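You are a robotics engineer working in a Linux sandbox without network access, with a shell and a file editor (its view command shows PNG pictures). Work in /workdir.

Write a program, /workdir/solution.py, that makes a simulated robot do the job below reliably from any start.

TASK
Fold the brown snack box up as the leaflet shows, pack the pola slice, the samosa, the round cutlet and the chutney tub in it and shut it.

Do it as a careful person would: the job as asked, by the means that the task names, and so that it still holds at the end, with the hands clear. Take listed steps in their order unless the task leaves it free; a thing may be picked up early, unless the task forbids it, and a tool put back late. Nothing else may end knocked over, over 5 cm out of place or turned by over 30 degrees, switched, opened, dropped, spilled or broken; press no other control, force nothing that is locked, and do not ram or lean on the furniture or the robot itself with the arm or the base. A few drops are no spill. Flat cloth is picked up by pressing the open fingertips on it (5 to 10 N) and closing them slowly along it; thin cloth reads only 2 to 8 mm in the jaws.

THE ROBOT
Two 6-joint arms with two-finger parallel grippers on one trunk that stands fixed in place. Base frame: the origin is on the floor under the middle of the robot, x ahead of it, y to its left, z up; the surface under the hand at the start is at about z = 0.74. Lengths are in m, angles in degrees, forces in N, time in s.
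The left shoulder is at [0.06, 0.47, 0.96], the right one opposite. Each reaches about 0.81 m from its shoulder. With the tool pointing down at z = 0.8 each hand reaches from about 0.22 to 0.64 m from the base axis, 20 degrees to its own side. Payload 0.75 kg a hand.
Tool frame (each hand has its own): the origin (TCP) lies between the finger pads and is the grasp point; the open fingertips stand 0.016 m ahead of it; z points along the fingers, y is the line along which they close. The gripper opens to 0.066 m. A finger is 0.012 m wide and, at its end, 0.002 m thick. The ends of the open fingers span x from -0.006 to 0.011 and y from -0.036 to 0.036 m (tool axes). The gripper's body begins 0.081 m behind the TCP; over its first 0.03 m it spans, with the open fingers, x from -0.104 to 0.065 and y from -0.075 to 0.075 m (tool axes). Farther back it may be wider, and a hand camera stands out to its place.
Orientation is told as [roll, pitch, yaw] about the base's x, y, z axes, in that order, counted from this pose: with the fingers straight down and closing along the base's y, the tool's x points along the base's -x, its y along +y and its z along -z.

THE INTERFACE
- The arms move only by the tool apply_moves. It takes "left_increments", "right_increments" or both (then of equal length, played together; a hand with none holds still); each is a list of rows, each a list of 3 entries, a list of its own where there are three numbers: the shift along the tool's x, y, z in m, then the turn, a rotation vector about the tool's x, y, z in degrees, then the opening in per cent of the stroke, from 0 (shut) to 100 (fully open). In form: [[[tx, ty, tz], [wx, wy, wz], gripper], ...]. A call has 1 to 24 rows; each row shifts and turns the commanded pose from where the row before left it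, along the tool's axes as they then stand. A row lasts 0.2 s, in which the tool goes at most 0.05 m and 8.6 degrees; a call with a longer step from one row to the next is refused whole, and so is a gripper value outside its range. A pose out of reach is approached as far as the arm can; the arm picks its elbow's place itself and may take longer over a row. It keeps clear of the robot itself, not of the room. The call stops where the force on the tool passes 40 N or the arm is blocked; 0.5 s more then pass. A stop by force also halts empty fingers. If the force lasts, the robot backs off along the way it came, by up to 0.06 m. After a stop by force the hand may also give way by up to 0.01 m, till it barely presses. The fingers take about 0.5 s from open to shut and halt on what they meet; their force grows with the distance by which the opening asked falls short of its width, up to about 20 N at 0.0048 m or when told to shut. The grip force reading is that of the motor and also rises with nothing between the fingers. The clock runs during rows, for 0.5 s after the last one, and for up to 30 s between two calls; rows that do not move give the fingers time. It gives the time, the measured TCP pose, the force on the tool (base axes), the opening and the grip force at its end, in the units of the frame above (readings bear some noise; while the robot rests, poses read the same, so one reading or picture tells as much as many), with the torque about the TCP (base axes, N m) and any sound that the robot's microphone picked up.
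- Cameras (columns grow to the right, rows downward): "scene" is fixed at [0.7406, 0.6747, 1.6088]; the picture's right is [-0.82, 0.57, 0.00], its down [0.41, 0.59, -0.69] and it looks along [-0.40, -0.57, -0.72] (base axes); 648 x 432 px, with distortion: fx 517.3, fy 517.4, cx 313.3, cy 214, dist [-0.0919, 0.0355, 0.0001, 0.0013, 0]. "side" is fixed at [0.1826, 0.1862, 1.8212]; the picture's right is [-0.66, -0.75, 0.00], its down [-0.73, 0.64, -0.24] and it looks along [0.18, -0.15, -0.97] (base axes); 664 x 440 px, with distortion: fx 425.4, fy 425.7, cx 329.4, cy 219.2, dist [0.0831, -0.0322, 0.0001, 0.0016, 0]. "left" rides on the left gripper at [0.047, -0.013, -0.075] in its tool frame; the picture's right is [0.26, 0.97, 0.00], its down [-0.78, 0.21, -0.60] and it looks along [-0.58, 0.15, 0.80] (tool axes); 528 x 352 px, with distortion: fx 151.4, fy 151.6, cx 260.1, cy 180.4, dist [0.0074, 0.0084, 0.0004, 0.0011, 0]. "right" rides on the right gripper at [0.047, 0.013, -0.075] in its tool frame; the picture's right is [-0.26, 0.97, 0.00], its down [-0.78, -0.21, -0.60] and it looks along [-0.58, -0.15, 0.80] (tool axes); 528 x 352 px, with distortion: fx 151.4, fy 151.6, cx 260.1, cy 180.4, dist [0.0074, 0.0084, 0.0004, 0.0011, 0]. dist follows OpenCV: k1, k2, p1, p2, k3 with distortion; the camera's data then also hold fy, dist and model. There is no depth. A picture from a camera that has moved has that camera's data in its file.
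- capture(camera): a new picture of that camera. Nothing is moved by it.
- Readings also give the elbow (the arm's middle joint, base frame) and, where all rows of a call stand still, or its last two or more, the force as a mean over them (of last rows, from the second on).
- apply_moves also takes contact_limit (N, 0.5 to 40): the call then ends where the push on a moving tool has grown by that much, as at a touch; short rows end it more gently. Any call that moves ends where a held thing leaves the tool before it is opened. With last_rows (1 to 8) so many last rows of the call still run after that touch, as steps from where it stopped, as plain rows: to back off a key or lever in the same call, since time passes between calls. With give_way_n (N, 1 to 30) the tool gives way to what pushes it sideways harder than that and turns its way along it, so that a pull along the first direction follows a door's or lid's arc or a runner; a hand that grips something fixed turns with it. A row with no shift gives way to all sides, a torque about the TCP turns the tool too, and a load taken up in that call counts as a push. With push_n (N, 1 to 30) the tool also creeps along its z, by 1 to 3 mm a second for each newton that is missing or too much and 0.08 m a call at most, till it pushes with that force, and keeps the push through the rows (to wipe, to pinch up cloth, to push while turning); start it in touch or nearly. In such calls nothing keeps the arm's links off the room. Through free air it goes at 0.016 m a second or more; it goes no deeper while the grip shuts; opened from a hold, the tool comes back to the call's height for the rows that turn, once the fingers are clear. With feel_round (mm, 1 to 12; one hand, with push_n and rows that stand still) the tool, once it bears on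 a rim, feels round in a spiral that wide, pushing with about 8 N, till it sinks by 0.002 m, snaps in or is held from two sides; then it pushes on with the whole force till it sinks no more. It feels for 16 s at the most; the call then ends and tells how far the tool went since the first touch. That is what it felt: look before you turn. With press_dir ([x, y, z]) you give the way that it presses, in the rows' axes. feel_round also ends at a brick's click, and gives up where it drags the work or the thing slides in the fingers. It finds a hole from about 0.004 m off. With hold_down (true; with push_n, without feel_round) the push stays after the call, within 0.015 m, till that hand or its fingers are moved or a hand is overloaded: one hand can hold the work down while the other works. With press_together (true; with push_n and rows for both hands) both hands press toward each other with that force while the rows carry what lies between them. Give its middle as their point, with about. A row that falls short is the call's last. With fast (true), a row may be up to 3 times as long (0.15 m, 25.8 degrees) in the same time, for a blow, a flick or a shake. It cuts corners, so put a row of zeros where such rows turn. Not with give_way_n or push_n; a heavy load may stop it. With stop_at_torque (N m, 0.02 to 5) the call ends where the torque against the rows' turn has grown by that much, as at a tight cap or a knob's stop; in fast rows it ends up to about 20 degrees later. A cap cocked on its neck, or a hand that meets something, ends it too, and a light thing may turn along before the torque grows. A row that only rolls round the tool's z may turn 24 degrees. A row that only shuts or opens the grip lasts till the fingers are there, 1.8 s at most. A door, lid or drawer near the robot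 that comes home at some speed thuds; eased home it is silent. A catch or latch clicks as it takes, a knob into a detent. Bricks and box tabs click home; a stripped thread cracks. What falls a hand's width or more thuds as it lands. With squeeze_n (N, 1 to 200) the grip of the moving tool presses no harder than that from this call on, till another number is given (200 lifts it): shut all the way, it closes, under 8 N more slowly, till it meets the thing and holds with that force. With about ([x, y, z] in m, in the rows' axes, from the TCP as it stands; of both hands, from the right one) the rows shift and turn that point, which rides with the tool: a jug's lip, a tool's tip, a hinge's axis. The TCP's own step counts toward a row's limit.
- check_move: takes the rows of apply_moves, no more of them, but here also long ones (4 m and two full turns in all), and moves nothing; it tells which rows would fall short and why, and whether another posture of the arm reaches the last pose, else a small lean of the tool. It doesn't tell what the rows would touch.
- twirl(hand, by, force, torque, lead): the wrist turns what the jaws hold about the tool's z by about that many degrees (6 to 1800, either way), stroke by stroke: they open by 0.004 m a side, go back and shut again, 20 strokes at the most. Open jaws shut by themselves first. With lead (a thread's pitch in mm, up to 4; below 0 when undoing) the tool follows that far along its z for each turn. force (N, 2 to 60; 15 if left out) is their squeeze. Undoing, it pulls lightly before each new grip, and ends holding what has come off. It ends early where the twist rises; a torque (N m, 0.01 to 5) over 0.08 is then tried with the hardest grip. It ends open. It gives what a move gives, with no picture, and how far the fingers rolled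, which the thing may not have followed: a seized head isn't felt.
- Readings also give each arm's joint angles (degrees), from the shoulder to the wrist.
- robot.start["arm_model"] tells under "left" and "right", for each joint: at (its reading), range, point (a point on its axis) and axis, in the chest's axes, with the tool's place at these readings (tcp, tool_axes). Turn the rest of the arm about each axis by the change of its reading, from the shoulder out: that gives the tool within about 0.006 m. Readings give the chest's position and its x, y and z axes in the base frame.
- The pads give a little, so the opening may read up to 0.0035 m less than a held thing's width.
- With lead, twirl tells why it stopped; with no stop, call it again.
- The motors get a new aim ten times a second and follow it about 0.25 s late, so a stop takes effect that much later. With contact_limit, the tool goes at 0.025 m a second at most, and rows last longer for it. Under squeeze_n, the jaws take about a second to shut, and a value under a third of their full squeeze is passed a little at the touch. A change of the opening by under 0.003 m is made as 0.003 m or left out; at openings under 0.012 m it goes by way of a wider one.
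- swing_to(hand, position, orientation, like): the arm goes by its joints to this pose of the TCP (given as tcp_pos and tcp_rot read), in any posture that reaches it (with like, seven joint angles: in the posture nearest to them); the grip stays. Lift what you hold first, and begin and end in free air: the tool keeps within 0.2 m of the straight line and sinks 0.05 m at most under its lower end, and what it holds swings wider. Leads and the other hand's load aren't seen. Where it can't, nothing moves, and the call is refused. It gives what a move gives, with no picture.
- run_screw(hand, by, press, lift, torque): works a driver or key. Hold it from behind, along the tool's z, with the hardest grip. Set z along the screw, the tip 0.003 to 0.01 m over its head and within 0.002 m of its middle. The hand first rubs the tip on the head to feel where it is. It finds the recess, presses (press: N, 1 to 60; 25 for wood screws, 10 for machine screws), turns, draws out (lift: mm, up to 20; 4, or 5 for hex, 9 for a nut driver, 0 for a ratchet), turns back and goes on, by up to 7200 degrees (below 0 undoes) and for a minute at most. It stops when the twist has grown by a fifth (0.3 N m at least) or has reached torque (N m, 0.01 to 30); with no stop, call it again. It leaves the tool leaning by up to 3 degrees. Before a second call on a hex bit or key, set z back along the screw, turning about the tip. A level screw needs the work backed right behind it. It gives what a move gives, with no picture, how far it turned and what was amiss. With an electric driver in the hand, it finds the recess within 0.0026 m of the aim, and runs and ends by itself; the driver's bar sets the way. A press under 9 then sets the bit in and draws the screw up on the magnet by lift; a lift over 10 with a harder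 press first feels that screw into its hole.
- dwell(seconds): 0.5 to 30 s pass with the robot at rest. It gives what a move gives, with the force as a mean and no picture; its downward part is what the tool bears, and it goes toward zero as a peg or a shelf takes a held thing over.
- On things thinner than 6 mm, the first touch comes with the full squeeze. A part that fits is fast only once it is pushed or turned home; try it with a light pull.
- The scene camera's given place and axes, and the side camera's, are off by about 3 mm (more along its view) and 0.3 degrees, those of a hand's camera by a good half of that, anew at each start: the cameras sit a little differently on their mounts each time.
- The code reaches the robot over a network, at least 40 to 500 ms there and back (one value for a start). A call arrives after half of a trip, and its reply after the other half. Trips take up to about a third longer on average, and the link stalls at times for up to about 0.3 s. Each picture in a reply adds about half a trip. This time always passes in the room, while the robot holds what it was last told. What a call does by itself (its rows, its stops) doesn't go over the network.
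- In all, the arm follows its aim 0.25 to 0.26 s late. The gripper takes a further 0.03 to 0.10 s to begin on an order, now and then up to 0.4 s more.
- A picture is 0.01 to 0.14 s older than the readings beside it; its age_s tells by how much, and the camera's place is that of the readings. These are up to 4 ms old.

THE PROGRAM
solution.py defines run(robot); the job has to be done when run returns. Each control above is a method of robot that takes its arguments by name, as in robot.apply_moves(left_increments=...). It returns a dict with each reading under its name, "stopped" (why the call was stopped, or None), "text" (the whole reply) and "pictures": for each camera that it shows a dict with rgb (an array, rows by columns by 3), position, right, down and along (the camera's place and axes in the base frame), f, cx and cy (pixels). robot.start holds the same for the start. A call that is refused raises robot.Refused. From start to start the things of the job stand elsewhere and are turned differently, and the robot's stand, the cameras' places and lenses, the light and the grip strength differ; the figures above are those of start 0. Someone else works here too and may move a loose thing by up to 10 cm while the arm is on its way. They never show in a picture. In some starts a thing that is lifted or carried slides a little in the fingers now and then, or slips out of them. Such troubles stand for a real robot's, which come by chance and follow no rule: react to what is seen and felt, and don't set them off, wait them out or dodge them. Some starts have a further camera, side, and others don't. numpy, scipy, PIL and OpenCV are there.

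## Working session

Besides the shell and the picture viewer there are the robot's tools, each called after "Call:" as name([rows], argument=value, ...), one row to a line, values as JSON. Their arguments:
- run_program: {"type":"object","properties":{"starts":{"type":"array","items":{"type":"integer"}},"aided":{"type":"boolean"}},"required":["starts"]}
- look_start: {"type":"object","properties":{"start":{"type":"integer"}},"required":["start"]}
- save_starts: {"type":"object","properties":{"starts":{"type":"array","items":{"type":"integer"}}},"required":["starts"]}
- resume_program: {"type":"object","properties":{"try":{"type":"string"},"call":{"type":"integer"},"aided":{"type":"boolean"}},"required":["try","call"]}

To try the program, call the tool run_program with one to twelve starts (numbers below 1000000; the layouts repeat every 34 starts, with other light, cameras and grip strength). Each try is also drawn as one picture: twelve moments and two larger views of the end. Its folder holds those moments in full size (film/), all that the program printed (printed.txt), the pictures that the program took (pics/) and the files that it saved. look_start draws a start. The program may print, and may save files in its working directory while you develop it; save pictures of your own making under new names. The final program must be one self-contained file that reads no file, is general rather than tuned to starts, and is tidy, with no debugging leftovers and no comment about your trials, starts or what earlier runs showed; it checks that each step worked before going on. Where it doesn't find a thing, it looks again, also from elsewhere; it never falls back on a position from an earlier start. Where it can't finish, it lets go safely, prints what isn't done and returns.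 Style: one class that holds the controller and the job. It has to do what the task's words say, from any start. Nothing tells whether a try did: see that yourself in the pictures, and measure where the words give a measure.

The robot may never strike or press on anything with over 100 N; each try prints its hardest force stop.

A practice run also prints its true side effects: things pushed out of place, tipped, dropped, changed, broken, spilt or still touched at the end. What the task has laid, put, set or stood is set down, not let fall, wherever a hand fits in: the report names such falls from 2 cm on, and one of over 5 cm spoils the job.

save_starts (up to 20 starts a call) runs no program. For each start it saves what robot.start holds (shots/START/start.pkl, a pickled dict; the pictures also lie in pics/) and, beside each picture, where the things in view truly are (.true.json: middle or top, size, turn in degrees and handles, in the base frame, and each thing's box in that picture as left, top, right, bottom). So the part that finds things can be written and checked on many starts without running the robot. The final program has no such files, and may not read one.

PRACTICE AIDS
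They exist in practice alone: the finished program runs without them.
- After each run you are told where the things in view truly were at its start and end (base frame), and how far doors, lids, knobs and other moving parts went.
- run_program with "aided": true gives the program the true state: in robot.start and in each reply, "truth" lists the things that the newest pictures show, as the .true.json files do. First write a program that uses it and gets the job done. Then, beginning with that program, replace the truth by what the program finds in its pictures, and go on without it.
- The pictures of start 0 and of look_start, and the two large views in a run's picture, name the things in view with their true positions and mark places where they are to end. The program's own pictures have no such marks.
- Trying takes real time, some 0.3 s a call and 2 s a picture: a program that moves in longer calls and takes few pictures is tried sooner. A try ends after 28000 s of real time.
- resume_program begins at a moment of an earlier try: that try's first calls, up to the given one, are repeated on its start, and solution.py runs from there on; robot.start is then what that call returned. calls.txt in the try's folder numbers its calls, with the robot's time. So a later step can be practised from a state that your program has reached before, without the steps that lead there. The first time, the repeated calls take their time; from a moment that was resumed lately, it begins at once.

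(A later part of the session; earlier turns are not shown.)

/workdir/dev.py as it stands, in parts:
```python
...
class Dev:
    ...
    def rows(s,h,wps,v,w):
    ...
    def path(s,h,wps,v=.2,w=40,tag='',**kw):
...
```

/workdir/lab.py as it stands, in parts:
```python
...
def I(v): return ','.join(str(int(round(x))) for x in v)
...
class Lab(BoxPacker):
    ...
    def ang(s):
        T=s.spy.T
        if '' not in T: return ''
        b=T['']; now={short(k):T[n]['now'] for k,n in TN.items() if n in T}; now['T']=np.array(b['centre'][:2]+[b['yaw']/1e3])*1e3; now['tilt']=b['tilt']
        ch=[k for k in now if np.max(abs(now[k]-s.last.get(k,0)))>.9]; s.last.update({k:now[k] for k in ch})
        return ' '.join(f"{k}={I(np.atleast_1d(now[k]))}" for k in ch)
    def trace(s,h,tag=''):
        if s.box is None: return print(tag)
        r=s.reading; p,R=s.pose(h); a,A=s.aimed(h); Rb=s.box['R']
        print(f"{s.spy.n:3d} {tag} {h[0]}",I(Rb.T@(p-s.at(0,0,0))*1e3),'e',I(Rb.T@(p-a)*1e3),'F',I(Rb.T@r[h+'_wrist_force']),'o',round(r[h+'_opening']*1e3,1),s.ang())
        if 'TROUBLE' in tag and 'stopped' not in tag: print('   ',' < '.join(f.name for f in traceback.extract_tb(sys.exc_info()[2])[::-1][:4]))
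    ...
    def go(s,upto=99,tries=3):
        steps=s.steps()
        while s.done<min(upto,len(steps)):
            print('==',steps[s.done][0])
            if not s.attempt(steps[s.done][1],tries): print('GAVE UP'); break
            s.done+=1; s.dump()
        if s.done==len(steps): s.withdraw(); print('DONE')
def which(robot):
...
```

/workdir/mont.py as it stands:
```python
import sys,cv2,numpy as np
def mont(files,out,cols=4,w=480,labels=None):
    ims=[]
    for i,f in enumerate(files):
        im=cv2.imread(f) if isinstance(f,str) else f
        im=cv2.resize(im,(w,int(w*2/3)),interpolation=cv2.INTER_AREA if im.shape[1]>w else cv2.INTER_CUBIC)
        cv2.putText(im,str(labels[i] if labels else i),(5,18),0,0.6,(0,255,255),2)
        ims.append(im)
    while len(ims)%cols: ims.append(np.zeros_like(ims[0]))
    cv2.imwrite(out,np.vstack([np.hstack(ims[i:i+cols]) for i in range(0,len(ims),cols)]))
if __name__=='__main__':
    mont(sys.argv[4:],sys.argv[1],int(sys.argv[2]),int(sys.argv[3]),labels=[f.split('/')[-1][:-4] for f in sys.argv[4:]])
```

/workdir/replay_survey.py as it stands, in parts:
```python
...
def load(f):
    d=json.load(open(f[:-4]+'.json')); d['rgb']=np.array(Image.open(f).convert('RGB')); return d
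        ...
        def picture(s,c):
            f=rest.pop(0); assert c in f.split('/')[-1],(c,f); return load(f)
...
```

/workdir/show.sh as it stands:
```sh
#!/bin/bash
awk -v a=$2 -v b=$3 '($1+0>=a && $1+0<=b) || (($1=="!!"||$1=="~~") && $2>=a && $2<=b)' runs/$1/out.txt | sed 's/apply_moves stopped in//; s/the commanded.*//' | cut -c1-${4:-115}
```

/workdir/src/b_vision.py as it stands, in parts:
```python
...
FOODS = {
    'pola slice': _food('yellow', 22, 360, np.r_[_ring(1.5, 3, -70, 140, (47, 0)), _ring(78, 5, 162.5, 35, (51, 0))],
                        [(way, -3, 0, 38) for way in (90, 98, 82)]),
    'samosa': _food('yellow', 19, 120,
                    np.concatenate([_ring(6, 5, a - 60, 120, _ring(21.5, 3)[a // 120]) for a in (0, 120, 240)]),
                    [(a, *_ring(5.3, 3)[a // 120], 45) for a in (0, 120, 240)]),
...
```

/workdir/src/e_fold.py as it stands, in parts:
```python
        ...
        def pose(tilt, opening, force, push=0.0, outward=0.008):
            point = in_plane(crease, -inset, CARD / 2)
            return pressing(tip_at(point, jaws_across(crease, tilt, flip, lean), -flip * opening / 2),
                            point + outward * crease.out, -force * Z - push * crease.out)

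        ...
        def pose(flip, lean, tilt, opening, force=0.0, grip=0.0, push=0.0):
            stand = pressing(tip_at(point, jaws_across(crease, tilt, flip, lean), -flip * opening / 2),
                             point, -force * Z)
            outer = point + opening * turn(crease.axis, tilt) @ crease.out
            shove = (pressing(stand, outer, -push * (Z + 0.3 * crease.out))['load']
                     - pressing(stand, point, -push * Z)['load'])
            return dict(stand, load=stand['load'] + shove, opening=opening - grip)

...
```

```bash
cd /workdir; ./show.sh 141_start1033 715 800 150 | grep -v FIT; echo; ./show.sh 148_start2042 700 765 150 | grep -v FIT; echo; ./show.sh 124_start31 675 730 150| grep -v FIT; grep -h "held thing left" runs/148_start2047/out.txt | sed -n 2,3p; grep -n "def _food" -B12 -A14 src/b_vision.py; cat shots/7/pics/*right*.true.json 2>/dev/null | python3 -c "
import json,sys
d=json.load(sys.stdin)
print(str(d)[:200])"; ls shots/7 shots/7/pics
```

```text
717 seen pola slice 0.81 [ 0.656 -0.21   0.75 ] 96 r 230,-258,101 e 0,2,-2 F -6,-3,0 o 65.5 back=32 T=393,39,1
725 again (array([ 0.   , -0.001,  0.   ]), -3, 0.9613431692123413) True r 266,-258,75 e 2,-1,4 F -7,-1,1 o 65.5 
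734 grip r 264,-257,33 e 0,1,2 F -2,-1,4 o 38.0 
   !! 736  row 6 (right hand): the held thing left the tool; 
737 TROUBLE Failure('the right arm was stopped') l -82,562,261 e 0,0,0 F 0,1,0 o 66.1 
749 seen pola slice 0.83 [ 0.654 -0.242  0.75 ] 96 r 245,-293,108 e 2,-5,0 F -9,-4,0 o 65.5 
756 again False False r 258,-288,73 e -2,0,1 F 11,3,-2 o 65.5 
763 grip r 260,-286,33 e 0,1,1 F -1,0,6 o 39.4 
   !! 765  row 5 (right hand): the held thing left the tool; 
766 TROUBLE Failure('the right arm was stopped') l -80,561,261 e 0,0,0 F -1,0,0 o 66.1 
778 seen pola slice 0.79 [ 0.648 -0.268  0.75 ] 80 r 243,-318,107 e 4,-5,-2 F -7,-4,1 o 66.1 
786 again (array([ 0.001, -0.001,  0.   ]), 7, 0.9473329782485962) True r 250,-318,66 e -2,-1,-2 F 6,1,-1 o 66.1 
792 grip r 253,-317,26 e 0,1,-2 F 3,1,2 o 35.4 

702 grip near side 0 (-1, 0) l -97,-2,34 e 0,1,-6 F 1,-1,2 o 2.3 back=33
709 seen pola slice 0.93 [ 0.558 -0.212  0.75 ] 104 r 172,-255,110 e -2,0,0 F -7,-4,0 o 65.9 T=385,40,1
716 again (array([ 0.   , -0.001,  0.   ]), -2, 0.9579514861106873) True r 172,-257,67 e 0,0,-1 F 6,3,-2 o 65.9 
720 grip r 171,-259,27 e -1,0,-1 F -4,-2,2 o 37.3 
   !! 722  row 5 (right hand): the held thing left the tool; 
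723 TROUBLE Failure('the right arm was stopped') l -82,564,257 e 0,0,0 F 1,1,0 o 66.1 
739 seen pola slice 0.90 [ 0.56 -0.23  0.75] 104 r 169,-270,110 e 2,-1,0 F 2,1,1 o 66.1 
744 again (array([-0.001,  0.   ,  0.   ]), -5, 0.9410759210586548) True r 173,-278,68 e 1,0,-1 F 4,2,-1 o 66.1 
753 grip r 173,-278,29 e 2,0,0 F 3,1,1 o 37.6 
764 set r 45,24,23 e 2,1,4 F -5,-6,2 o 37.4 

676 seen pola slice namespace(score=0.8879262804985046, p=array([ 0.682, -0.248,  0.75 ]), yaw=88, inside=np.False_) r 255,-303,102 e 0,-3,-2 F -7,-2,
684 again (array([-0.003,  0.001,  0.   ]), -1, 0.955790638923645) r 291,-296,71 e -1,-1,0 F -3,-1,1 o 65.5 
691 grip r 292,-292,34 e 2,2,3 F -4,0,2 o 38.0 
   !! 693  row 8 (right hand): the held thing left the tool; 
694 TROUBLE Failure('the right arm was stopped') l -81,566,262 e 0,0,0 F 1,0,0 o 66.1 
710 seen pola slice namespace(score=0.8354116678237915, p=array([ 0.619, -0.155,  0.75 ]), yaw=88, inside=np.False_) r 206,-205,93 e 0,-1,-1 F -6,-3,1
713 again (array([-0.004, -0.011,  0.   ]), -7, 0.8362625241279602) r 233,-197,70 e 0,1,0 F 1,1,1 o 65.9 
720 grip r 232,-208,35 e 3,0,5 F -5,-3,2 o 42.3 
   !! 679 apply_moves stopped in row 4 (right hand): the held thing left the tool; the commanded pose is now the measured one []
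   !! 707 apply_moves stopped in row 11 (right hand): the held thing left the tool; the commanded pose is now the measured one []
314-    edge = int(np.percentile(wood[wood.any(1)].argmax(1), 17))
315-    bare[:, :edge + 4] = True
316-    room = cv2.distanceTransform(bare.astype('u1'), cv2.DIST_L2, 5) * step
317-    return low[0] + (edge - 1) * step, lambda points: sample(room, (points[..., :2] - low) / step)
318-
319-
320-def _ring(radius, count=24, start=0, span=360, centre=(0, 0)):
321-    """Points on a circle or an arc."""
322-    angles = np.radians(start + np.linspace(0, span, count, endpoint=span < 360))
323-    return np.c_[np.cos(angles), np.sin(angles)] * radius + centre
324-
325-
326:def _food(colour, height, period, outline, grips):
327-    """A thing to pack: outline in mm, the turn after which it repeats, grips as (jaw direction, x, y, width)."""
328-    return SimpleNamespace(colour=colour, height=height / 1000, period=period, outline=np.array(outline) / 1000,
329-                           grips=[(way, np.array([x, y, 0]) / 1000, width / 1000) for way, x, y, width in grips])
330-
331-
332-FOODS = {
333-    'pola slice': _food('yellow', 22, 360, np.r_[_ring(1.5, 3, -70, 140, (47, 0)), _ring(78, 5, 162.5, 35, (51, 0))],
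334-                        [(way, -3, 0, 38) for way in (90, 98, 82)]),
335-    'samosa': _food('yellow', 19, 120,
336-                    np.concatenate([_ring(6, 5, a - 60, 120, _ring(21.5, 3)[a // 120]) for a in (0, 120, 240)]),
337-                    [(a, *_ring(5.3, 3)[a // 120], 45) for a in (0, 120, 240)]),
338-    'round cutlet': _food('red', 19, 1, _ring(24.5), [(a, 0, 0, 50) for a in range(0, 180, 15)]),
339-    'chutney tub': _food('green', 23, 1, _ring(23.5), [(a, 0, 0, 47) for a in range(0, 180, 15)]),
340-}
{'time_s': 0.0, 'things': [{'name': 'brown snack box', 'centre': [0.364, 0.141, 0.741], 'size': [0.193, 0.203, 0.003], 'yaw': -1.0, 'tilt': 0, 'foot_top_z': [0.74, 0.743], 'box': [558, -11, 569, 1]}, 
shots/7:
pics
start.pkl

shots/7/pics:
000_left.json
000_left.png
000_left.true.json
000_right.json
000_right.png
000_right.true.json
000_scene.json
000_scene.png
000_scene.true.json
000_side.json
000_side.png
000_side.true.json
```

```bash
cd /workdir; ls runs/148_start2042/state* runs/141_start1033/state* | tr '\n' ' '; cat > solution.py <<'EOT'
import sys; sys.path.insert(0,'/workdir')
from lab import *
import lab
FOODS['pola slice'].grips=[(107.5,np.array([-15,2.7,0])/1e3,.045),(72.5,np.array([-15,-2.7,0])/1e3,.045)]
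def run(robot):
    s=Lab(robot,*which(robot)); s.go(9,4)
EOT
grep -n "dump" runs/148_start2047/out.txt runs/148_start2042/out.txt runs/141_start1033/out.txt | grep "step [89] "
```

```text
runs/141_start1033/state276.pkl runs/141_start1033/state29.pkl runs/141_start1033/state315.pkl runs/141_start1033/state366.pkl runs/141_start1033/state410.pkl runs/141_start1033/state455.pkl runs/141_start1033/state689.pkl runs/141_start1033/state705.pkl runs/141_start1033/state806.pkl runs/141_start1033/state836.pkl runs/141_start1033/state869.pkl runs/141_start1033/state904.pkl runs/141_start1033/state980.pkl runs/148_start2042/state217.pkl runs/148_start2042/state267.pkl runs/148_start2042/state28.pkl runs/148_start2042/state339.pkl runs/148_start2042/state382.pkl runs/148_start2042/state418.pkl runs/148_start2042/state638.pkl runs/148_start2042/state698.pkl runs/148_start2042/state768.pkl runs/148_start2042/state804.pkl runs/148_start2042/state835.pkl runs/148_start2042/state867.pkl runs/148_start2042/state948.pkl runs/148_start2047/out.txt:359:dump 651 step 8 real 833s
runs/148_start2047/out.txt:385:dump 726 step 9 real 905s
runs/148_start2042/out.txt:379:dump 698 step 8 real 903s
runs/148_start2042/out.txt:398:dump 768 step 9 real 975s
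runs/141_start1033/out.txt:365:dump 705 step 8 real 889s
runs/141_start1033/out.txt:391:dump 806 step 9 real 990s
```

Call:
resume_program(try="runs/148_start2047", call=651, aided=true)

```text
start 2047: the program ran to its end; ended at 1300 s after 41 calls; force stops 1, the hardest at 40 N; side effects: none; picture: runs/149_start2047/film.png
truly, at the start (base frame, m): brown snack box middle [0.364, 0.141, 0.741], turned -1.0 degrees; pola slice middle [0.557, -0.161, 0.761], turned -72.0 degrees; brown snack box inside top [0.364, 0.143, 0.743], turned -1.0 degrees; samosa middle [0.478, -0.187, 0.759], turned -72.0 degrees; round cutlet middle [0.398, -0.212, 0.759], turned 108.0 degrees; chutney tub middle [0.319, -0.237, 0.761], turned -72.0 degrees; brown snack box front wall middle [0.361, 0.016, 0.741], turned to -0.0 degrees (shut 90.0, open 0.0); brown snack box wall top middle [0.36, -0.012, 0.741], turned to -0.0 degrees (shut 90.0, open 0.0); brown snack box inner wall middle [0.36, -0.039, 0.741], turned to 0.0 degrees (shut 90.0, open 0.0); brown snack box left front ear middle [0.24, 0.017, 0.741], turned to -0.0 degrees (shut 90.0, open 0.0); brown snack box left side middle [0.243, 0.144, 0.741], turned to 0.0 degrees (shut 90.0, open 0.0); brown snack box right front ear middle [0.481, 0.011, 0.741], turned to -0.0 degrees (shut 90.0, open 0.0); brown snack box right side middle [0.484, 0.139, 0.741], turned to 0.0 degrees (shut 90.0, open 0.0); brown snack box back wall middle [0.366, 0.267, 0.741], turned to -0.0 degrees (shut 90.0, open 0.0); small white board middle [0.438, -0.2, 0.745], turned -72.0 degrees; brown snack box left back ear middle [0.246, 0.269, 0.741], turned to 0.0 degrees (shut 90.0, open 0.0)
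truly, at the end (base frame, m): brown snack box middle [0.385, 0.035, 0.741], turned 1.0 degrees; pola slice middle [0.427, 0.073, 0.754], turned -93.0 degrees; brown snack box inside top [0.385, 0.036, 0.743], turned 1.0 degrees; samosa middle [0.478, -0.187, 0.759], turned -72.0 degrees; round cutlet middle [0.398, -0.212, 0.759], turned 108.0 degrees; chutney tub middle [0.319, -0.237, 0.761], turned -72.0 degrees; brown snack box right side middle [0.482, 0.036, 0.766], turned to 88.7 degrees (shut 90.0, open 0.0); brown snack box wall top middle [0.386, -0.064, 0.79], turned to 79.6 degrees (shut 90.0, open 0.0); brown snack box inner wall middle [0.386, -0.06, 0.767], turned to 99.4 degrees (shut 90.0, open 0.0); brown snack box right front ear middle [0.454, -0.063, 0.766], turned to 89.6 degrees (shut 90.0, open 0.0); brown snack box front wall middle [0.386, -0.067, 0.766], turned to 89.5 degrees (shut 90.0, open 0.0); brown snack box right back ear middle [0.454, 0.135, 0.766], turned to 87.3 degrees (shut 90.0, open 0.0); brown snack box left side middle [0.288, 0.034, 0.766], turned to 88.9 degrees (shut 90.0, open 0.0); brown snack box left front ear middle [0.319, -0.064, 0.766], turned to 89.6 degrees (shut 90.0, open 0.0); brown snack box back wall middle [0.384, 0.157, 0.754], turned to 31.1 degrees (shut 90.0, open 0.0); brown snack box left back ear middle [0.314, 0.132, 0.766], turned to 89.4 degrees (shut 90.0, open 0.0)
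truly, parts that move: brown snack box front wall turns from 90 (shut) to 0 (open) degrees: -0 at the start, -0.2 to 90.7 on the way, 89.5 at the end; brown snack box wall top turns from 90 (shut) to 0 (open) degrees: -0 at the start, -1.1 to 97.5 on the way, 79.6 at the end; brown snack box inner wall turns from 90 (shut) to 0 (open) degrees: 0 at the start, 0 to 110 on the way, 99.4 at the end; brown snack box left front ear turns from 90 (shut) to 0 (open) degrees: -0 at the start, -27.9 to 153.8 on the way, 89.6 at the end; brown snack box left side turns from 90 (shut) to 0 (open) degrees: 0 at the start, 0 to 146.9 on the way, 88.9 at the end; brown snack box right front ear turns from 90 (shut) to 0 (open) degrees: -0 at the start, -27.9 to 153.5 on the way, 89.6 at the end; brown snack box right side turns from 90 (shut) to 0 (open) degrees: 0 at the start, 0 to 146.7 on the way, 88.7 at the end; brown snack box back wall turns from 90 (shut) to 0 (open) degrees: -0 at the start, -0.7 to 86.9 on the way, 31.1 at the end
```

```bash
cd /workdir; cut -c1-150 runs/149_start2047/out.txt
```

```text
== packing the pola slice
651 place packing 385,35 0.000 now 0.031 l -93,165,176 e 1,-1,1 F 0,0,-2 o 49.6 lid=-1
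654 FIT 0.75 d 1,-1 0.4 
655 grip near side 0 (-1, 0) l -97,-2,37 e 0,1,-2 F 1,-1,5 o 2.2 back=32 T=393,74,4
658 FIT 0.68 d 1,-3 -0.4 
662 seen pola slice 0.90 [ 0.562 -0.17   0.75 ] 112 r 173,-213,109 e -1,-1,-1 F -8,-3,-1 o 65.6 T=385,35,1
670 again (array([0.001, 0.001, 0.   ]), -4, 0.9662804007530212) True r 184,-226,70 e 1,-1,1 F 3,1,-2 o 65.6 
677 grip r 185,-223,27 e 0,2,-1 F 2,1,1 o 41.2 
681 FIT 0.80 d 3,-2 -0.2 
688 set r 40,8,20 e 0,-1,0 F -4,-4,2 o 41.0 
692 seen pola slice 0.87 [0.426  0.0601 0.743 ] 88 r 31,-6,120 e 2,-1,0 F -6,-9,0 o 66.0 
dump 692 step 9 real 40s
```

Call:
resume_program(try="runs/148_start2042", call=698, aided=true)

```text
start 2042: the program ran to its end; ended at 1578 s after 70 calls; force stops 0; side effects: none; picture: runs/150_start2042/film.png
truly, at the start (base frame, m): brown snack box middle [0.443, 0.119, 0.741], turned 10.0 degrees; pola slice middle [0.556, -0.198, 0.761], turned -77.0 degrees; brown snack box inside top [0.443, 0.121, 0.743], turned 10.0 degrees; samosa middle [0.476, -0.217, 0.759], turned -77.0 degrees; round cutlet middle [0.394, -0.237, 0.759], turned 103.0 degrees; chutney tub middle [0.313, -0.255, 0.761], turned -77.0 degrees; small white board middle [0.435, -0.227, 0.745], turned -77.0 degrees; brown snack box left side middle [0.324, 0.098, 0.741], turned to 0.0 degrees (shut 90.0, open 0.0); brown snack box left front ear middle [0.346, -0.027, 0.741], turned to -0.0 degrees (shut 90.0, open 0.0); brown snack box inner wall middle [0.474, -0.058, 0.741], turned to 0.0 degrees (shut 90.0, open 0.0); brown snack box left back ear middle [0.303, 0.222, 0.741], turned to 0.0 degrees (shut 90.0, open 0.0); brown snack box wall top middle [0.47, -0.032, 0.741], turned to -0.0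 degrees (shut 90.0, open 0.0); brown snack box front wall middle [0.465, -0.005, 0.741], turned to -0.0 degrees (shut 90.0, open 0.0); brown snack box back wall middle [0.422, 0.243, 0.741], turned to -0.0 degrees (shut 90.0, open 0.0); brown snack box right side middle [0.562, 0.14, 0.741], turned to 0.0 degrees (shut 90.0, open 0.0); brown snack box left lid wing middle [0.291, 0.346, 0.741], turned to 0.0 degrees (shut 90.0, open 0.0)
truly, at the end (base frame, m): brown snack box middle [0.384, 0.041, 0.741], turned 0.0 degrees; pola slice middle [0.427, 0.082, 0.754], turned -92.0 degrees; brown snack box inside top [0.384, 0.042, 0.743], turned 0.0 degrees; samosa middle [0.476, -0.217, 0.759], turned -77.0 degrees; round cutlet middle [0.394, -0.237, 0.759], turned 103.0 degrees; chutney tub middle [0.313, -0.255, 0.761], turned -77.0 degrees; brown snack box right side middle [0.481, 0.041, 0.766], turned to 88.7 degrees (shut 90.0, open 0.0); brown snack box wall top middle [0.384, -0.058, 0.79], turned to 79.7 degrees (shut 90.0, open 0.0); brown snack box inner wall middle [0.384, -0.054, 0.767], turned to 99.3 degrees (shut 90.0, open 0.0); brown snack box right front ear middle [0.452, -0.057, 0.766], turned to 89.6 degrees (shut 90.0, open 0.0); brown snack box front wall middle [0.384, -0.061, 0.766], turned to 89.5 degrees (shut 90.0, open 0.0); brown snack box right back ear middle [0.453, 0.14, 0.766], turned to 89.1 degrees (shut 90.0, open 0.0); brown snack box left side middle [0.287, 0.04, 0.766], turned to 88.7 degrees (shut 90.0, open 0.0); brown snack box left front ear middle [0.317, -0.058, 0.766], turned to 89.6 degrees (shut 90.0, open 0.0); brown snack box back wall middle [0.383, 0.163, 0.755], turned to 32.9 degrees (shut 90.0, open 0.0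); brown snack box left back ear middle [0.313, 0.139, 0.766], turned to 89.5 degrees (shut 90.0, open 0.0)
truly, parts that move: brown snack box left side turns from 90 (shut) to 0 (open) degrees: 0 at the start, 0 to 147.4 on the way, 88.7 at the end; brown snack box left front ear turns from 90 (shut) to 0 (open) degrees: -0 at the start, -31.3 to 152.8 on the way, 89.6 at the end; brown snack box inner wall turns from 90 (shut) to 0 (open) degrees: 0 at the start, -0.7 to 109.1 on the way, 99.3 at the end; brown snack box left back ear turns from 90 (shut) to 0 (open) degrees: 0 at the start, -31.2 to 155.4 on the way, 89.5 at the end; brown snack box wall top turns from 90 (shut) to 0 (open) degrees: -0 at the start, -1 to 97.7 on the way, 79.7 at the end; brown snack box front wall turns from 90 (shut) to 0 (open) degrees: -0 at the start, -0.2 to 90.6 on the way, 89.5 at the end; brown snack box back wall turns from 90 (shut) to 0 (open) degrees: -0 at the start, -0.8 to 88.9 on the way, 32.9 at the end; brown snack box right side turns from 90 (shut) to 0 (open) degrees: 0 at the start, 0 to 146.7 on the way, 88.7 at the end
```

Call:
resume_program(try="runs/141_start1033", call=705, aided=true)

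```text
start 1033: the program ran to its end; ended at 1264 s after 45 calls; force stops 1, the hardest at 40 N; side effects: none; picture: runs/151_start1033/film.png
truly, at the start (base frame, m): brown snack box middle [0.472, 0.078, 0.741], turned -19.0 degrees; pola slice middle [0.658, -0.2, 0.761], turned -87.0 degrees; brown snack box inside top [0.472, 0.08, 0.743], turned -19.0 degrees; samosa middle [0.575, -0.205, 0.759], turned -87.0 degrees; round cutlet middle [0.491, -0.21, 0.759], turned 93.0 degrees; chutney tub middle [0.408, -0.214, 0.761], turned -87.0 degrees; brown snack box left side middle [0.357, 0.117, 0.741], turned to 0.0 degrees (shut 90.0, open 0.0); brown snack box left front ear middle [0.316, -0.003, 0.741], turned to -0.0 degrees (shut 90.0, open 0.0); brown snack box front wall middle [0.431, -0.041, 0.741], turned to -0.0 degrees (shut 90.0, open 0.0); brown snack box left back ear middle [0.398, 0.236, 0.741], turned to 0.0 degrees (shut 90.0, open 0.0); brown snack box wall top middle [0.422, -0.067, 0.741], turned to -0.0 degrees (shut 90.0, open 0.0); small white board middle [0.533, -0.207, 0.745], turned -87.0 degrees; brown snack box inner wall middle [0.413, -0.092, 0.741], turned to 0.0 degrees (shut 90.0, open 0.0); brown snack box back wall middle [0.512, 0.197, 0.741], turned to -0.0 degrees (shut 90.0, open 0.0); brown snack box right side middle [0.586, 0.039, 0.741], turned to 0.0 degrees (shut 90.0, open 0.0); brown snack box right front ear middle [0.544, -0.081, 0.741], turned to -0.0 degrees (shut 90.0, open 0.0)
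truly, at the end (base frame, m): brown snack box middle [0.34, 0.064, 0.741], turned 3.0 degrees; pola slice middle [0.396, 0.102, 0.754], turned -120.0 degrees; brown snack box inside top [0.34, 0.066, 0.743], turned 3.0 degrees; samosa middle [0.578, -0.205, 0.759], turned -87.0 degrees; round cutlet middle [0.494, -0.209, 0.759], turned 93.0 degrees; chutney tub middle [0.411, -0.214, 0.761], turned -87.0 degrees; brown snack box right side middle [0.437, 0.069, 0.766], turned to 88.7 degrees (shut 90.0, open 0.0); brown snack box wall top middle [0.345, -0.034, 0.79], turned to 79.9 degrees (shut 90.0, open 0.0); brown snack box inner wall middle [0.345, -0.03, 0.767], turned to 99.1 degrees (shut 90.0, open 0.0); brown snack box right back ear middle [0.405, 0.166, 0.766], turned to 89.9 degrees (shut 90.0, open 0.0); brown snack box front wall middle [0.345, -0.037, 0.766], turned to 89.5 degrees (shut 90.0, open 0.0); brown snack box left side middle [0.243, 0.059, 0.766], turned to 88.8 degrees (shut 90.0, open 0.0); brown snack box back wall middle [0.334, 0.186, 0.754], turned to 30.7 degrees (shut 90.0, open 0.0); brown snack box left front ear middle [0.278, -0.037, 0.766], turned to 89.6 degrees (shut 90.0, open 0.0); brown snack box left back ear middle [0.266, 0.159, 0.766], turned to 89.5 degrees (shut 90.0, open 0.0); brown snack box right lid wing middle [0.422, 0.289, 0.831], turned to 88.5 degrees (shut 90.0, open 0.0)
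truly, parts that move: brown snack box left side turns from 90 (shut) to 0 (open) degrees: 0 at the start, 0 to 147 on the way, 88.8 at the end; brown snack box left front ear turns from 90 (shut) to 0 (open) degrees: -0 at the start, -28.9 to 153.2 on the way, 89.6 at the end; brown snack box front wall turns from 90 (shut) to 0 (open) degrees: -0 at the start, -0.2 to 90.7 on the way, 89.5 at the end; brown snack box left back ear turns from 90 (shut) to 0 (open) degrees: 0 at the start, -28.9 to 157.3 on the way, 89.5 at the end; brown snack box wall top turns from 90 (shut) to 0 (open) degrees: -0 at the start, -0.1 to 97.7 on the way, 79.9 at the end; brown snack box inner wall turns from 90 (shut) to 0 (open) degrees: 0 at the start, -0.6 to 109.2 on the way, 99.1 at the end; brown snack box back wall turns from 90 (shut) to 0 (open) degrees: -0 at the start, -0.6 to 89.2 on the way, 30.7 at the end; brown snack box right side turns from 90 (shut) to 0 (open) degrees: 0 at the start, 0 to 147.3 on the way, 88.7 at the end
```

```bash
cd /workdir; cut -c1-150 runs/150_start2042/out.txt; echo; cut -c1-150 runs/151_start1033/out.txt; cat solution.py | head -8
```

```text
== packing the pola slice
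698 place packing 385,35 0.000 now 0.033 l -92,174,177 e 1,0,-1 F -1,0,-2 o 50.6 lid=-1 T=406,72,5
701 FIT 0.76 d 0,-1 -0.1 
702 grip near side 0 (-1, 0) l -97,-3,34 e 0,0,-5 F 1,-4,6 o 2.3 back=33
705 FIT 0.81 d 0,-2 0.3 
709 seen pola slice 0.94 [ 0.558 -0.212  0.75 ] 104 r 174,-257,110 e -2,-1,0 F -8,-3,1 o 65.9 T=384,41,0
717 again (array([ 0.   , -0.001,  0.   ]), -2, 0.9573643803596497) True r 177,-268,70 e 0,1,2 F -3,-1,1 o 65.9 
721 grip r 178,-270,27 e 0,-1,-1 F -4,-1,3 o 41.2 
   !! 723 apply_moves stopped in row 6 (right hand): the held thing left the tool; the commanded pose is now the measured one []
724 TROUBLE Failure('the right arm was stopped') l -83,564,257 e 0,0,0 F 1,0,0 o 66.1 
729 FIT 0.82 d 1,0 0.6 
731 FIT 0.88 d 1,0 0.5 
740 seen pola slice 0.92 [ 0.558 -0.228  0.75 ] 112 r 170,-266,108 e 0,-1,-2 F 3,0,1 o 66.1 
746 again (array([-0.001,  0.003,  0.   ]), -4, 0.9603763222694397) True r 177,-287,68 e -1,0,0 F 0,0,-3 o 66.1 
753 grip r 176,-283,26 e -1,1,-2 F -2,-1,2 o 40.9 
757 FIT 0.77 d 2,-1 0.6 
764 set r 39,11,23 e 0,2,4 F -5,-7,0 o 40.9 
768 seen pola slice 0.85 [0.4285 0.0673 0.743 ] 88 r 31,-5,119 e 1,-1,-1 F -4,-7,0 o 65.9 
dump 768 step 9 real 62s

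== packing the pola slice
705 place packing 385,35 0.000 now 0.029 l -92,174,181 e 3,0,3 F 0,0,-3 o 49.6 T=420,59,1
708 FIT 0.77 d -1,-2 0.2 
709 grip near side 0 (-1, 0) l -95,-2,39 e 2,1,-1 F 0,-1,3 o 2.3 T=423,58,1
712 FIT 0.76 d -1,-1 0.4 
717 seen pola slice 0.82 [ 0.656 -0.21   0.75 ] 96 r 231,-259,101 e 0,1,-3 F -7,-2,0 o 65.5 back=32 T=393,38,0
724 again False False r 267,-264,70 e -1,1,-1 F 1,0,-3 o 65.5 
733 grip r 266,-262,33 e -2,2,1 F -1,0,6 o 42.6 
739 FIT 0.74 d -1,-2 -0.1 
746 set r 43,17,26 e 1,2,4 F -2,-6,3 o 40.9 T=341,65,3
750 seen pola slice 0.87 [0.3837 0.0853 0.743 ] 64 r 32,1,121 e -1,0,-2 F -6,-8,1 o 65.8 T=340,64,3
dump 750 step 9 real 43s
import sys; sys.path.insert(0,'/workdir')
from lab import *
import lab
FOODS['pola slice'].grips=[(107.5,np.array([-15,2.7,0])/1e3,.045),(72.5,np.array([-15,-2.7,0])/1e3,.045)]
def run(robot):
    s=Lab(robot,*which(robot)); s.go(9,4)
```

```bash
cd /workdir; ./show.sh 141_start1033 792 812 150; python3 mont.py v/m.png 3 520 runs/151_start1033/fit0712_0.jpg runs/151_start1033/fit0739_0.jpg runs/149_start2047/fit0681_0.jpg runs/150_start2042/fit0757_0.jpg $(ls runs/151_start1033/fit0739_1.jpg 2>/dev/null) $(ls runs/151_start1033/pics/*right.png | tail -1)
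```

```text
792 grip r 253,-317,26 e 0,1,-2 F 3,1,2 o 35.4 
796 FIT 87 0.67 d 0,-3 -0.5 
802 set r 40,26,27 e 1,5,7 F -6,-7,6 o 35.7 T=393,39,0
806 seen pola slice 0.86 [0.4306 0.0642 0.743 ] 80 r 29,7,120 e 1,0,0 F -6,-8,0 o 65.8 
810 seen samosa 0.86 [ 0.57  -0.206  0.75 ] 0 r 177,-244,106 e 1,-4,-4 F 9,4,-3 o 65.8 
```

View /workdir/v/m.png

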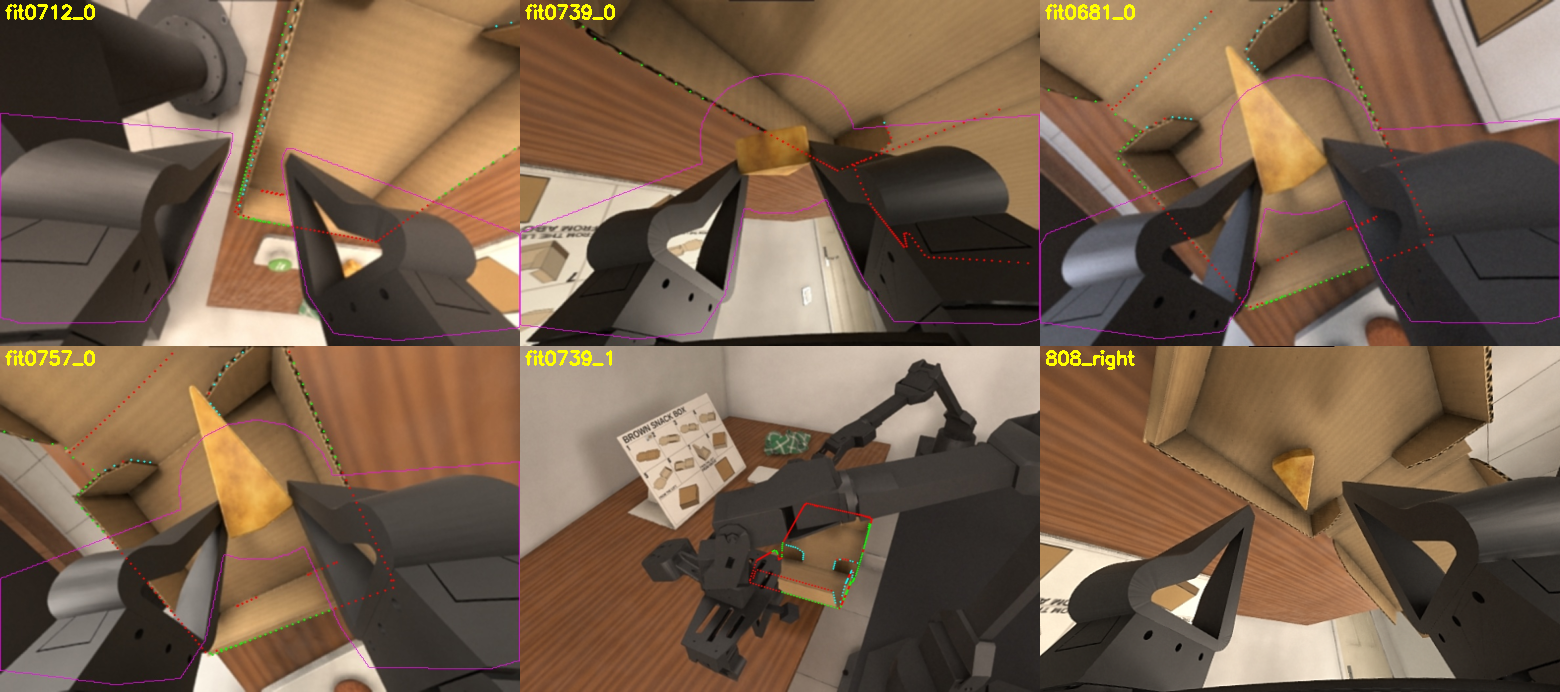

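```bash
cd /workdir; cat > solution.py <<'EOT'
import sys; sys.path.insert(0,'/workdir')
from lab import *
import lab
FOODS['pola slice'].grips=[(107.5,np.array([-15,2.7,0])/1e3,.045),(72.5,np.array([-15,-2.7,0])/1e3,.045)]
class L(Lab):
    def play(s,hand,rows,**o):
        if not s.arms[hand].laden: return super().play(hand,rows,**o)
        for i in range(0,len(rows),3):
            super().play(hand,rows[i:i+3],**o)
            s.picture('right'); s.picture('scene'); t=s.spy.T['pola slice']
            s.trace(hand,f"carry {t['centre']} yaw {t['yaw']} tilt {t['tilt']} z {t['foot_top_z']} ax {s.pose(hand)[1][:,2].round(2)}")
def run(robot):
    s=L(robot,'141_start1033',705); s.go(9,4)
EOT
```

```text
(no output)
```

Call:
resume_program(try="runs/141_start1033", call=705, aided=true)

```text
start 1033: the program ran to its end; ended at 1275 s after 86 calls; force stops 0; side effects: none; picture: runs/152_start1033/film.png
truly, at the start (base frame, m): brown snack box middle [0.472, 0.078, 0.741], turned -19.0 degrees; pola slice middle [0.658, -0.2, 0.761], turned -87.0 degrees; brown snack box inside top [0.472, 0.08, 0.743], turned -19.0 degrees; samosa middle [0.575, -0.205, 0.759], turned -87.0 degrees; round cutlet middle [0.491, -0.21, 0.759], turned 93.0 degrees; chutney tub middle [0.408, -0.214, 0.761], turned -87.0 degrees; brown snack box left side middle [0.357, 0.117, 0.741], turned to 0.0 degrees (shut 90.0, open 0.0); brown snack box left front ear middle [0.316, -0.003, 0.741], turned to -0.0 degrees (shut 90.0, open 0.0); brown snack box front wall middle [0.431, -0.041, 0.741], turned to -0.0 degrees (shut 90.0, open 0.0); brown snack box left back ear middle [0.398, 0.236, 0.741], turned to 0.0 degrees (shut 90.0, open 0.0); brown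 snack box wall top middle [0.422, -0.067, 0.741], turned to -0.0 degrees (shut 90.0, open 0.0); small white board middle [0.533, -0.207, 0.745], turned -87.0 degrees; brown snack box inner wall middle [0.413, -0.092, 0.741], turned to 0.0 degrees (shut 90.0, open 0.0); brown snack box back wall middle [0.512, 0.197, 0.741], turned to -0.0 degrees (shut 90.0, open 0.0); brown snack box right side middle [0.586, 0.039, 0.741], turned to 0.0 degrees (shut 90.0, open 0.0); brown snack box right front ear middle [0.544, -0.081, 0.741], turned to -0.0 degrees (shut 90.0, open 0.0)
truly, at the end (base frame, m): brown snack box middle [0.339, 0.065, 0.741], turned 1.0 degrees; pola slice middle [0.392, 0.107, 0.754], turned -112.0 degrees; brown snack box inside top [0.339, 0.067, 0.743], turned 1.0 degrees; samosa middle [0.579, -0.204, 0.759], turned -87.0 degrees; round cutlet middle [0.494, -0.209, 0.759], turned 93.0 degrees; chutney tub middle [0.411, -0.213, 0.761], turned -87.0 degrees; brown snack box right side middle [0.436, 0.066, 0.766], turned to 88.7 degrees (shut 90.0, open 0.0); brown snack box wall top middle [0.34, -0.033, 0.79], turned to 79.9 degrees (shut 90.0, open 0.0); brown snack box inner wall middle [0.34, -0.03, 0.767], turned to 99.1 degrees (shut 90.0, open 0.0); brown snack box right back ear middle [0.408, 0.164, 0.766], turned to 89.9 degrees (shut 90.0, open 0.0); brown snack box front wall middle [0.34, -0.037, 0.766], turned to 89.5 degrees (shut 90.0, open 0.0); brown snack box left side middle [0.242, 0.064, 0.766], turned to 88.9 degrees (shut 90.0, open 0.0); brown snack box back wall middle [0.338, 0.187, 0.754], turned to 30.5 degrees (shut 90.0, open 0.0); brown snack box left front ear middle [0.272, -0.034, 0.766], turned to 89.6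 degrees (shut 90.0, open 0.0); brown snack box left back ear middle [0.268, 0.163, 0.766], turned to 89.5 degrees (shut 90.0, open 0.0); brown snack box right lid wing middle [0.429, 0.287, 0.831], turned to 88.5 degrees (shut 90.0, open 0.0)
truly, parts that move: brown snack box left side turns from 90 (shut) to 0 (open) degrees: 0 at the start, 0 to 88.9 on the way, 88.9 at the end; brown snack box left front ear turns from 90 (shut) to 0 (open) degrees: -0 at the start, -0 to 89.6 on the way, 89.6 at the end; brown snack box front wall turns from 90 (shut) to 0 (open) degrees: -0 at the start, -0 to 89.5 on the way, 89.5 at the end; brown snack box left back ear turns from 90 (shut) to 0 (open) degrees: 0 at the start, 0 to 89.5 on the way, 89.5 at the end; brown snack box wall top turns from 90 (shut) to 0 (open) degrees: -0 at the start, -0 to 79.9 on the way, 79.9 at the end; brown snack box inner wall turns from 90 (shut) to 0 (open) degrees: 0 at the start, 0 to 99.1 on the way, 99.1 at the end; brown snack box back wall turns from 90 (shut) to 0 (open) degrees: -0 at the start, -0 to 32.3 on the way, 30.5 at the end; brown snack box right side turns from 90 (shut) to 0 (open) degrees: 0 at the start, 0 to 88.7 on the way, 88.7 at the end
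```

```bash
cd /workdir; cut -c1-200 runs/152_start1033/out.txt
```

```text
== packing the pola slice
705 place packing 385,35 0.000 now 0.029 l -92,174,181 e 3,0,3 F 0,0,-3 o 49.6 T=420,59,1
708 FIT 0.79 d -1,-3 0.2 
709 grip near side 0 (-1, 0) l -96,-1,38 e 1,2,-1 F -1,2,1 o 2.3 T=422,59,2
712 FIT 0.78 d -2,-2 -0.5 
717 seen pola slice 0.85 [ 0.656 -0.21   0.75 ] 96 r 230,-259,102 e 0,1,-2 F -7,-2,0 o 65.5 back=32 T=393,39,1
724 again False False r 272,-264,78 e 4,0,6 F 1,1,-1 o 65.5 
731 grip r 268,-262,33 e 0,2,1 F 0,0,5 o 42.3 
734 carry [0.655, -0.2, 0.761] yaw -86.0 tilt 0 z [0.75, 0.772] ax [ 0.2   0.46 -0.87] r 263,-264,33 e -5,1,-11 F 10,3,-3 o 42.0 
737 carry [0.661, -0.21, 0.803] yaw -98.0 tilt 49 z [0.766, 0.84] ax [ 0.2   0.46 -0.87] r 265,-264,97 e 222,-279,-12 F 0,0,-1 o 42.0 
740 carry [0.615, -0.113, 0.809] yaw -105.0 tilt 48 z [0.772, 0.846] ax [ 0.25  0.44 -0.86] r 217,-167,103 e 175,-182,-6 F 7,3,-2 o 42.0 
743 carry [0.549, -0.03, 0.81] yaw -111.0 tilt 48 z [0.772, 0.848] ax [ 0.29  0.41 -0.86] r 150,-83,105 e 108,-98,-5 F 7,5,-2 o 42.0 
746 carry [0.471, 0.046, 0.811] yaw -116.0 tilt 45 z [0.774, 0.848] ax [ 0.31  0.4  -0.86] r 71,-7,104 e 29,-22,-5 F 4,5,-2 o 42.0 T=369,53,0
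749 carry [0.439, 0.069, 0.811] yaw -116.0 tilt 42 z [0.776, 0.847] ax [ 0.31  0.38 -0.87] r 40,14,104 e -3,-1,-5 F 1,2,-2 o 42.0 back=31 T=339,65,1
752 carry [0.443, 0.076, 0.803] yaw -115.0 tilt 18 z [0.779, 0.826] ax [ 0.32  0.39 -0.86] r 40,16,85 e -2,1,1 F 0,0,1 o 42.3 
755 FIT 0.72 d -1,-2 -0.5 
758 carry [0.402, 0.09, 0.785] yaw -116.0 tilt 48 z [0.747, 0.822] ax [ 0.32  0.4  -0.86] r 55,11,79 e 13,-5,5 F 1,3,0 o 42.3 
761 carry [0.388, 0.095, 0.779] yaw -116.0 tilt 48 z [0.742, 0.817] ax [ 0.32  0.39 -0.86] r 42,16,74 e 0,0,0 F 0,-1,2 o 42.0 
764 carry [0.389, 0.094, 0.779] yaw -116.0 tilt 45 z [0.742, 0.816] ax [ 0.32  0.38 -0.87] r 42,15,72 e -1,-1,-2 F -2,-5,0 o 42.0 
767 carry [0.388, 0.095, 0.777] yaw -116.0 tilt 42 z [0.742, 0.813] ax [ 0.32  0.39 -0.87] r 41,15,70 e -1,-1,-4 F 3,6,-2 o 42.0 
770 carry [0.39, 0.096, 0.781] yaw -116.0 tilt 42 z [0.746, 0.817] ax [ 0.32  0.38 -0.87] r 42,15,72 e 0,-1,-2 F 0,-1,-3 o 42.0 
773 carry [0.391, 0.098, 0.783] yaw -116.0 tilt 42 z [0.748, 0.819] ax [ 0.33  0.39 -0.86] r 44,17,75 e 2,1,1 F 2,2,-2 o 42.0 
776 carry [0.391, 0.103, 0.762] yaw -113.0 tilt 12 z [0.743, 0.781] ax [ 0.32  0.39 -0.87] r 41,15,40 e -1,-1,1 F -2,-4,1 o 41.8 
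779 carry [0.391, 0.107, 0.754] yaw -112.0 tilt 1 z [0.742, 0.766] ax [ 0.32  0.4  -0.86] r 42,18,27 e 0,2,4 F -3,-5,2 o 41.5 
782 carry [0.392, 0.107, 0.754] yaw -112.0 tilt 1 z [0.742, 0.766] ax [ 0.32  0.4  -0.86] r 42,18,27 e 0,2,4 F -2,-6,2 o 41.5 
782 set r 42,18,27 e 0,2,4 F -2,-6,2 o 41.5 
785 carry [0.392, 0.107, 0.754] yaw -112.0 tilt 0 z [0.743, 0.765] ax [ 0.32  0.4  -0.86] r 43,19,27 e 0,3,4 F -3,-5,2 o 52.5 
788 carry [0.392, 0.107, 0.754] yaw -112.0 tilt 0 z [0.743, 0.765] ax [ 0.32  0.4  -0.86] r 43,19,27 e 1,3,4 F -2,-4,2 o 52.5 
791 seen pola slice 0.85 [0.3824 0.0897 0.743 ] 72 r 33,2,122 e 0,1,-1 F -5,-8,0 o 65.5 
dump 791 step 9 real 65s
```

```bash
cd /workdir; cat > carrylog.py <<'EOT'
from lab import *
class L(Lab):
    chunk=2
    def play(s,hand,rows,**o):
        if not s.arms[hand].laden: return super().play(hand,rows,**o)
        for i in range(0,len(rows),s.chunk):
            super().play(hand,rows[i:i+s.chunk],**o)
            s.picture('right'); t=s.spy.T['pola slice']; p,R=s.pose(hand)
            print(s.spy.n,'rel',I((np.array(t['centre'])-p)*1e3),'yaw',t['yaw'],'tilt',t['tilt'],'z',t['foot_top_z'],'ax',R[:,2].round(2),'y',R[:,1].round(2),'o',round(s.reading['right_opening']*1e3,1),'g',s.reading['right_grasp_force'],s.ang())
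    def set_down(s,pose):
        s.arms['right'].laden=False; super().set_down(pose)
EOT
cat > solution.py <<'EOT'
import sys; sys.path.insert(0,'/workdir')
from carrylog import *
def run(robot):
    s=L(robot,*({0:('148_start2047',651),1:('141_start1033',705)}[int('side' in robot.start['pictures'] and False)])); s.go(9,2)
EOT
```

```text
(no output)
```

Call:
resume_program(try="runs/148_start2047", call=651, aided=true)

```text
start 2047: the program ran to its end; ended at 1362 s after 84 calls; force stops 0; side effects: pola slice was dropped, not set down; picture: runs/153_start2047/film.png
truly, at the start (base frame, m): brown snack box middle [0.364, 0.141, 0.741], turned -1.0 degrees; pola slice middle [0.557, -0.161, 0.761], turned -72.0 degrees; brown snack box inside top [0.364, 0.143, 0.743], turned -1.0 degrees; samosa middle [0.478, -0.187, 0.759], turned -72.0 degrees; round cutlet middle [0.398, -0.212, 0.759], turned 108.0 degrees; chutney tub middle [0.319, -0.237, 0.761], turned -72.0 degrees; brown snack box front wall middle [0.361, 0.016, 0.741], turned to -0.0 degrees (shut 90.0, open 0.0); brown snack box wall top middle [0.36, -0.012, 0.741], turned to -0.0 degrees (shut 90.0, open 0.0); brown snack box inner wall middle [0.36, -0.039, 0.741], turned to 0.0 degrees (shut 90.0, open 0.0); brown snack box left front ear middle [0.24, 0.017, 0.741], turned to -0.0 degrees (shut 90.0, open 0.0); brown snack box left side middle [0.243, 0.144, 0.741], turned to 0.0 degrees (shut 90.0, open 0.0); brown snack box right front ear middle [0.481, 0.011, 0.741], turned to -0.0 degrees (shut 90.0, open 0.0); brown snack box right side middle [0.484, 0.139, 0.741], turned to 0.0 degrees (shut 90.0, open 0.0); brown snack box back wall middle [0.366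, 0.267, 0.741], turned to -0.0 degrees (shut 90.0, open 0.0); small white board middle [0.438, -0.2, 0.745], turned -72.0 degrees; brown snack box left back ear middle [0.246, 0.269, 0.741], turned to 0.0 degrees (shut 90.0, open 0.0)
truly, at the end (base frame, m): brown snack box middle [0.383, 0.036, 0.741], turned 0.0 degrees; pola slice middle [0.362, 0.034, 0.756], turned 1.0 degrees; brown snack box inside top [0.383, 0.038, 0.743], turned 0.0 degrees; samosa middle [0.478, -0.187, 0.759], turned -72.0 degrees; round cutlet middle [0.398, -0.212, 0.759], turned 108.0 degrees; chutney tub middle [0.319, -0.237, 0.761], turned -72.0 degrees; brown snack box left side middle [0.286, 0.037, 0.766], turned to 89.0 degrees (shut 90.0, open 0.0); brown snack box wall top middle [0.382, -0.062, 0.79], turned to 79.6 degrees (shut 90.0, open 0.0); brown snack box inner wall middle [0.382, -0.058, 0.767], turned to 99.4 degrees (shut 90.0, open 0.0); brown snack box front wall middle [0.382, -0.065, 0.766], turned to 89.5 degrees (shut 90.0, open 0.0); brown snack box right side middle [0.48, 0.036, 0.766], turned to 88.7 degrees (shut 90.0, open 0.0); brown snack box left back ear middle [0.313, 0.135, 0.766], turned to 89.3 degrees (shut 90.0, open 0.0); brown snack box right front ear middle [0.45, -0.062, 0.766], turned to 89.6 degrees (shut 90.0, open 0.0); brown snack box back wall middle [0.383, 0.159, 0.754], turned to 30.2 degrees (shut 90.0, open 0.0); brown snack box right back ear middle [0.453, 0.135, 0.766], turned to 87.3 degrees (shut 90.0, open 0.0); brown snack box lid middle [0.384, 0.264, 0.812], turned to -1.5 degrees (shut 90.0, open 0.0)
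truly, parts that move: brown snack box front wall turns from 90 (shut) to 0 (open) degrees: -0 at the start, -0 to 89.5 on the way, 89.5 at the end; brown snack box wall top turns from 90 (shut) to 0 (open) degrees: -0 at the start, -0 to 79.6 on the way, 79.6 at the end; brown snack box inner wall turns from 90 (shut) to 0 (open) degrees: 0 at the start, 0 to 99.4 on the way, 99.4 at the end; brown snack box left front ear turns from 90 (shut) to 0 (open) degrees: -0 at the start, -0 to 89.6 on the way, 89.6 at the end; brown snack box left side turns from 90 (shut) to 0 (open) degrees: 0 at the start, 0 to 89 on the way, 89 at the end; brown snack box right front ear turns from 90 (shut) to 0 (open) degrees: -0 at the start, -0 to 89.6 on the way, 89.6 at the end; brown snack box right side turns from 90 (shut) to 0 (open) degrees: 0 at the start, 0 to 88.7 on the way, 88.7 at the end; brown snack box back wall turns from 90 (shut) to 0 (open) degrees: -0 at the start, -0 to 31.8 on the way, 30.2 at the end
```

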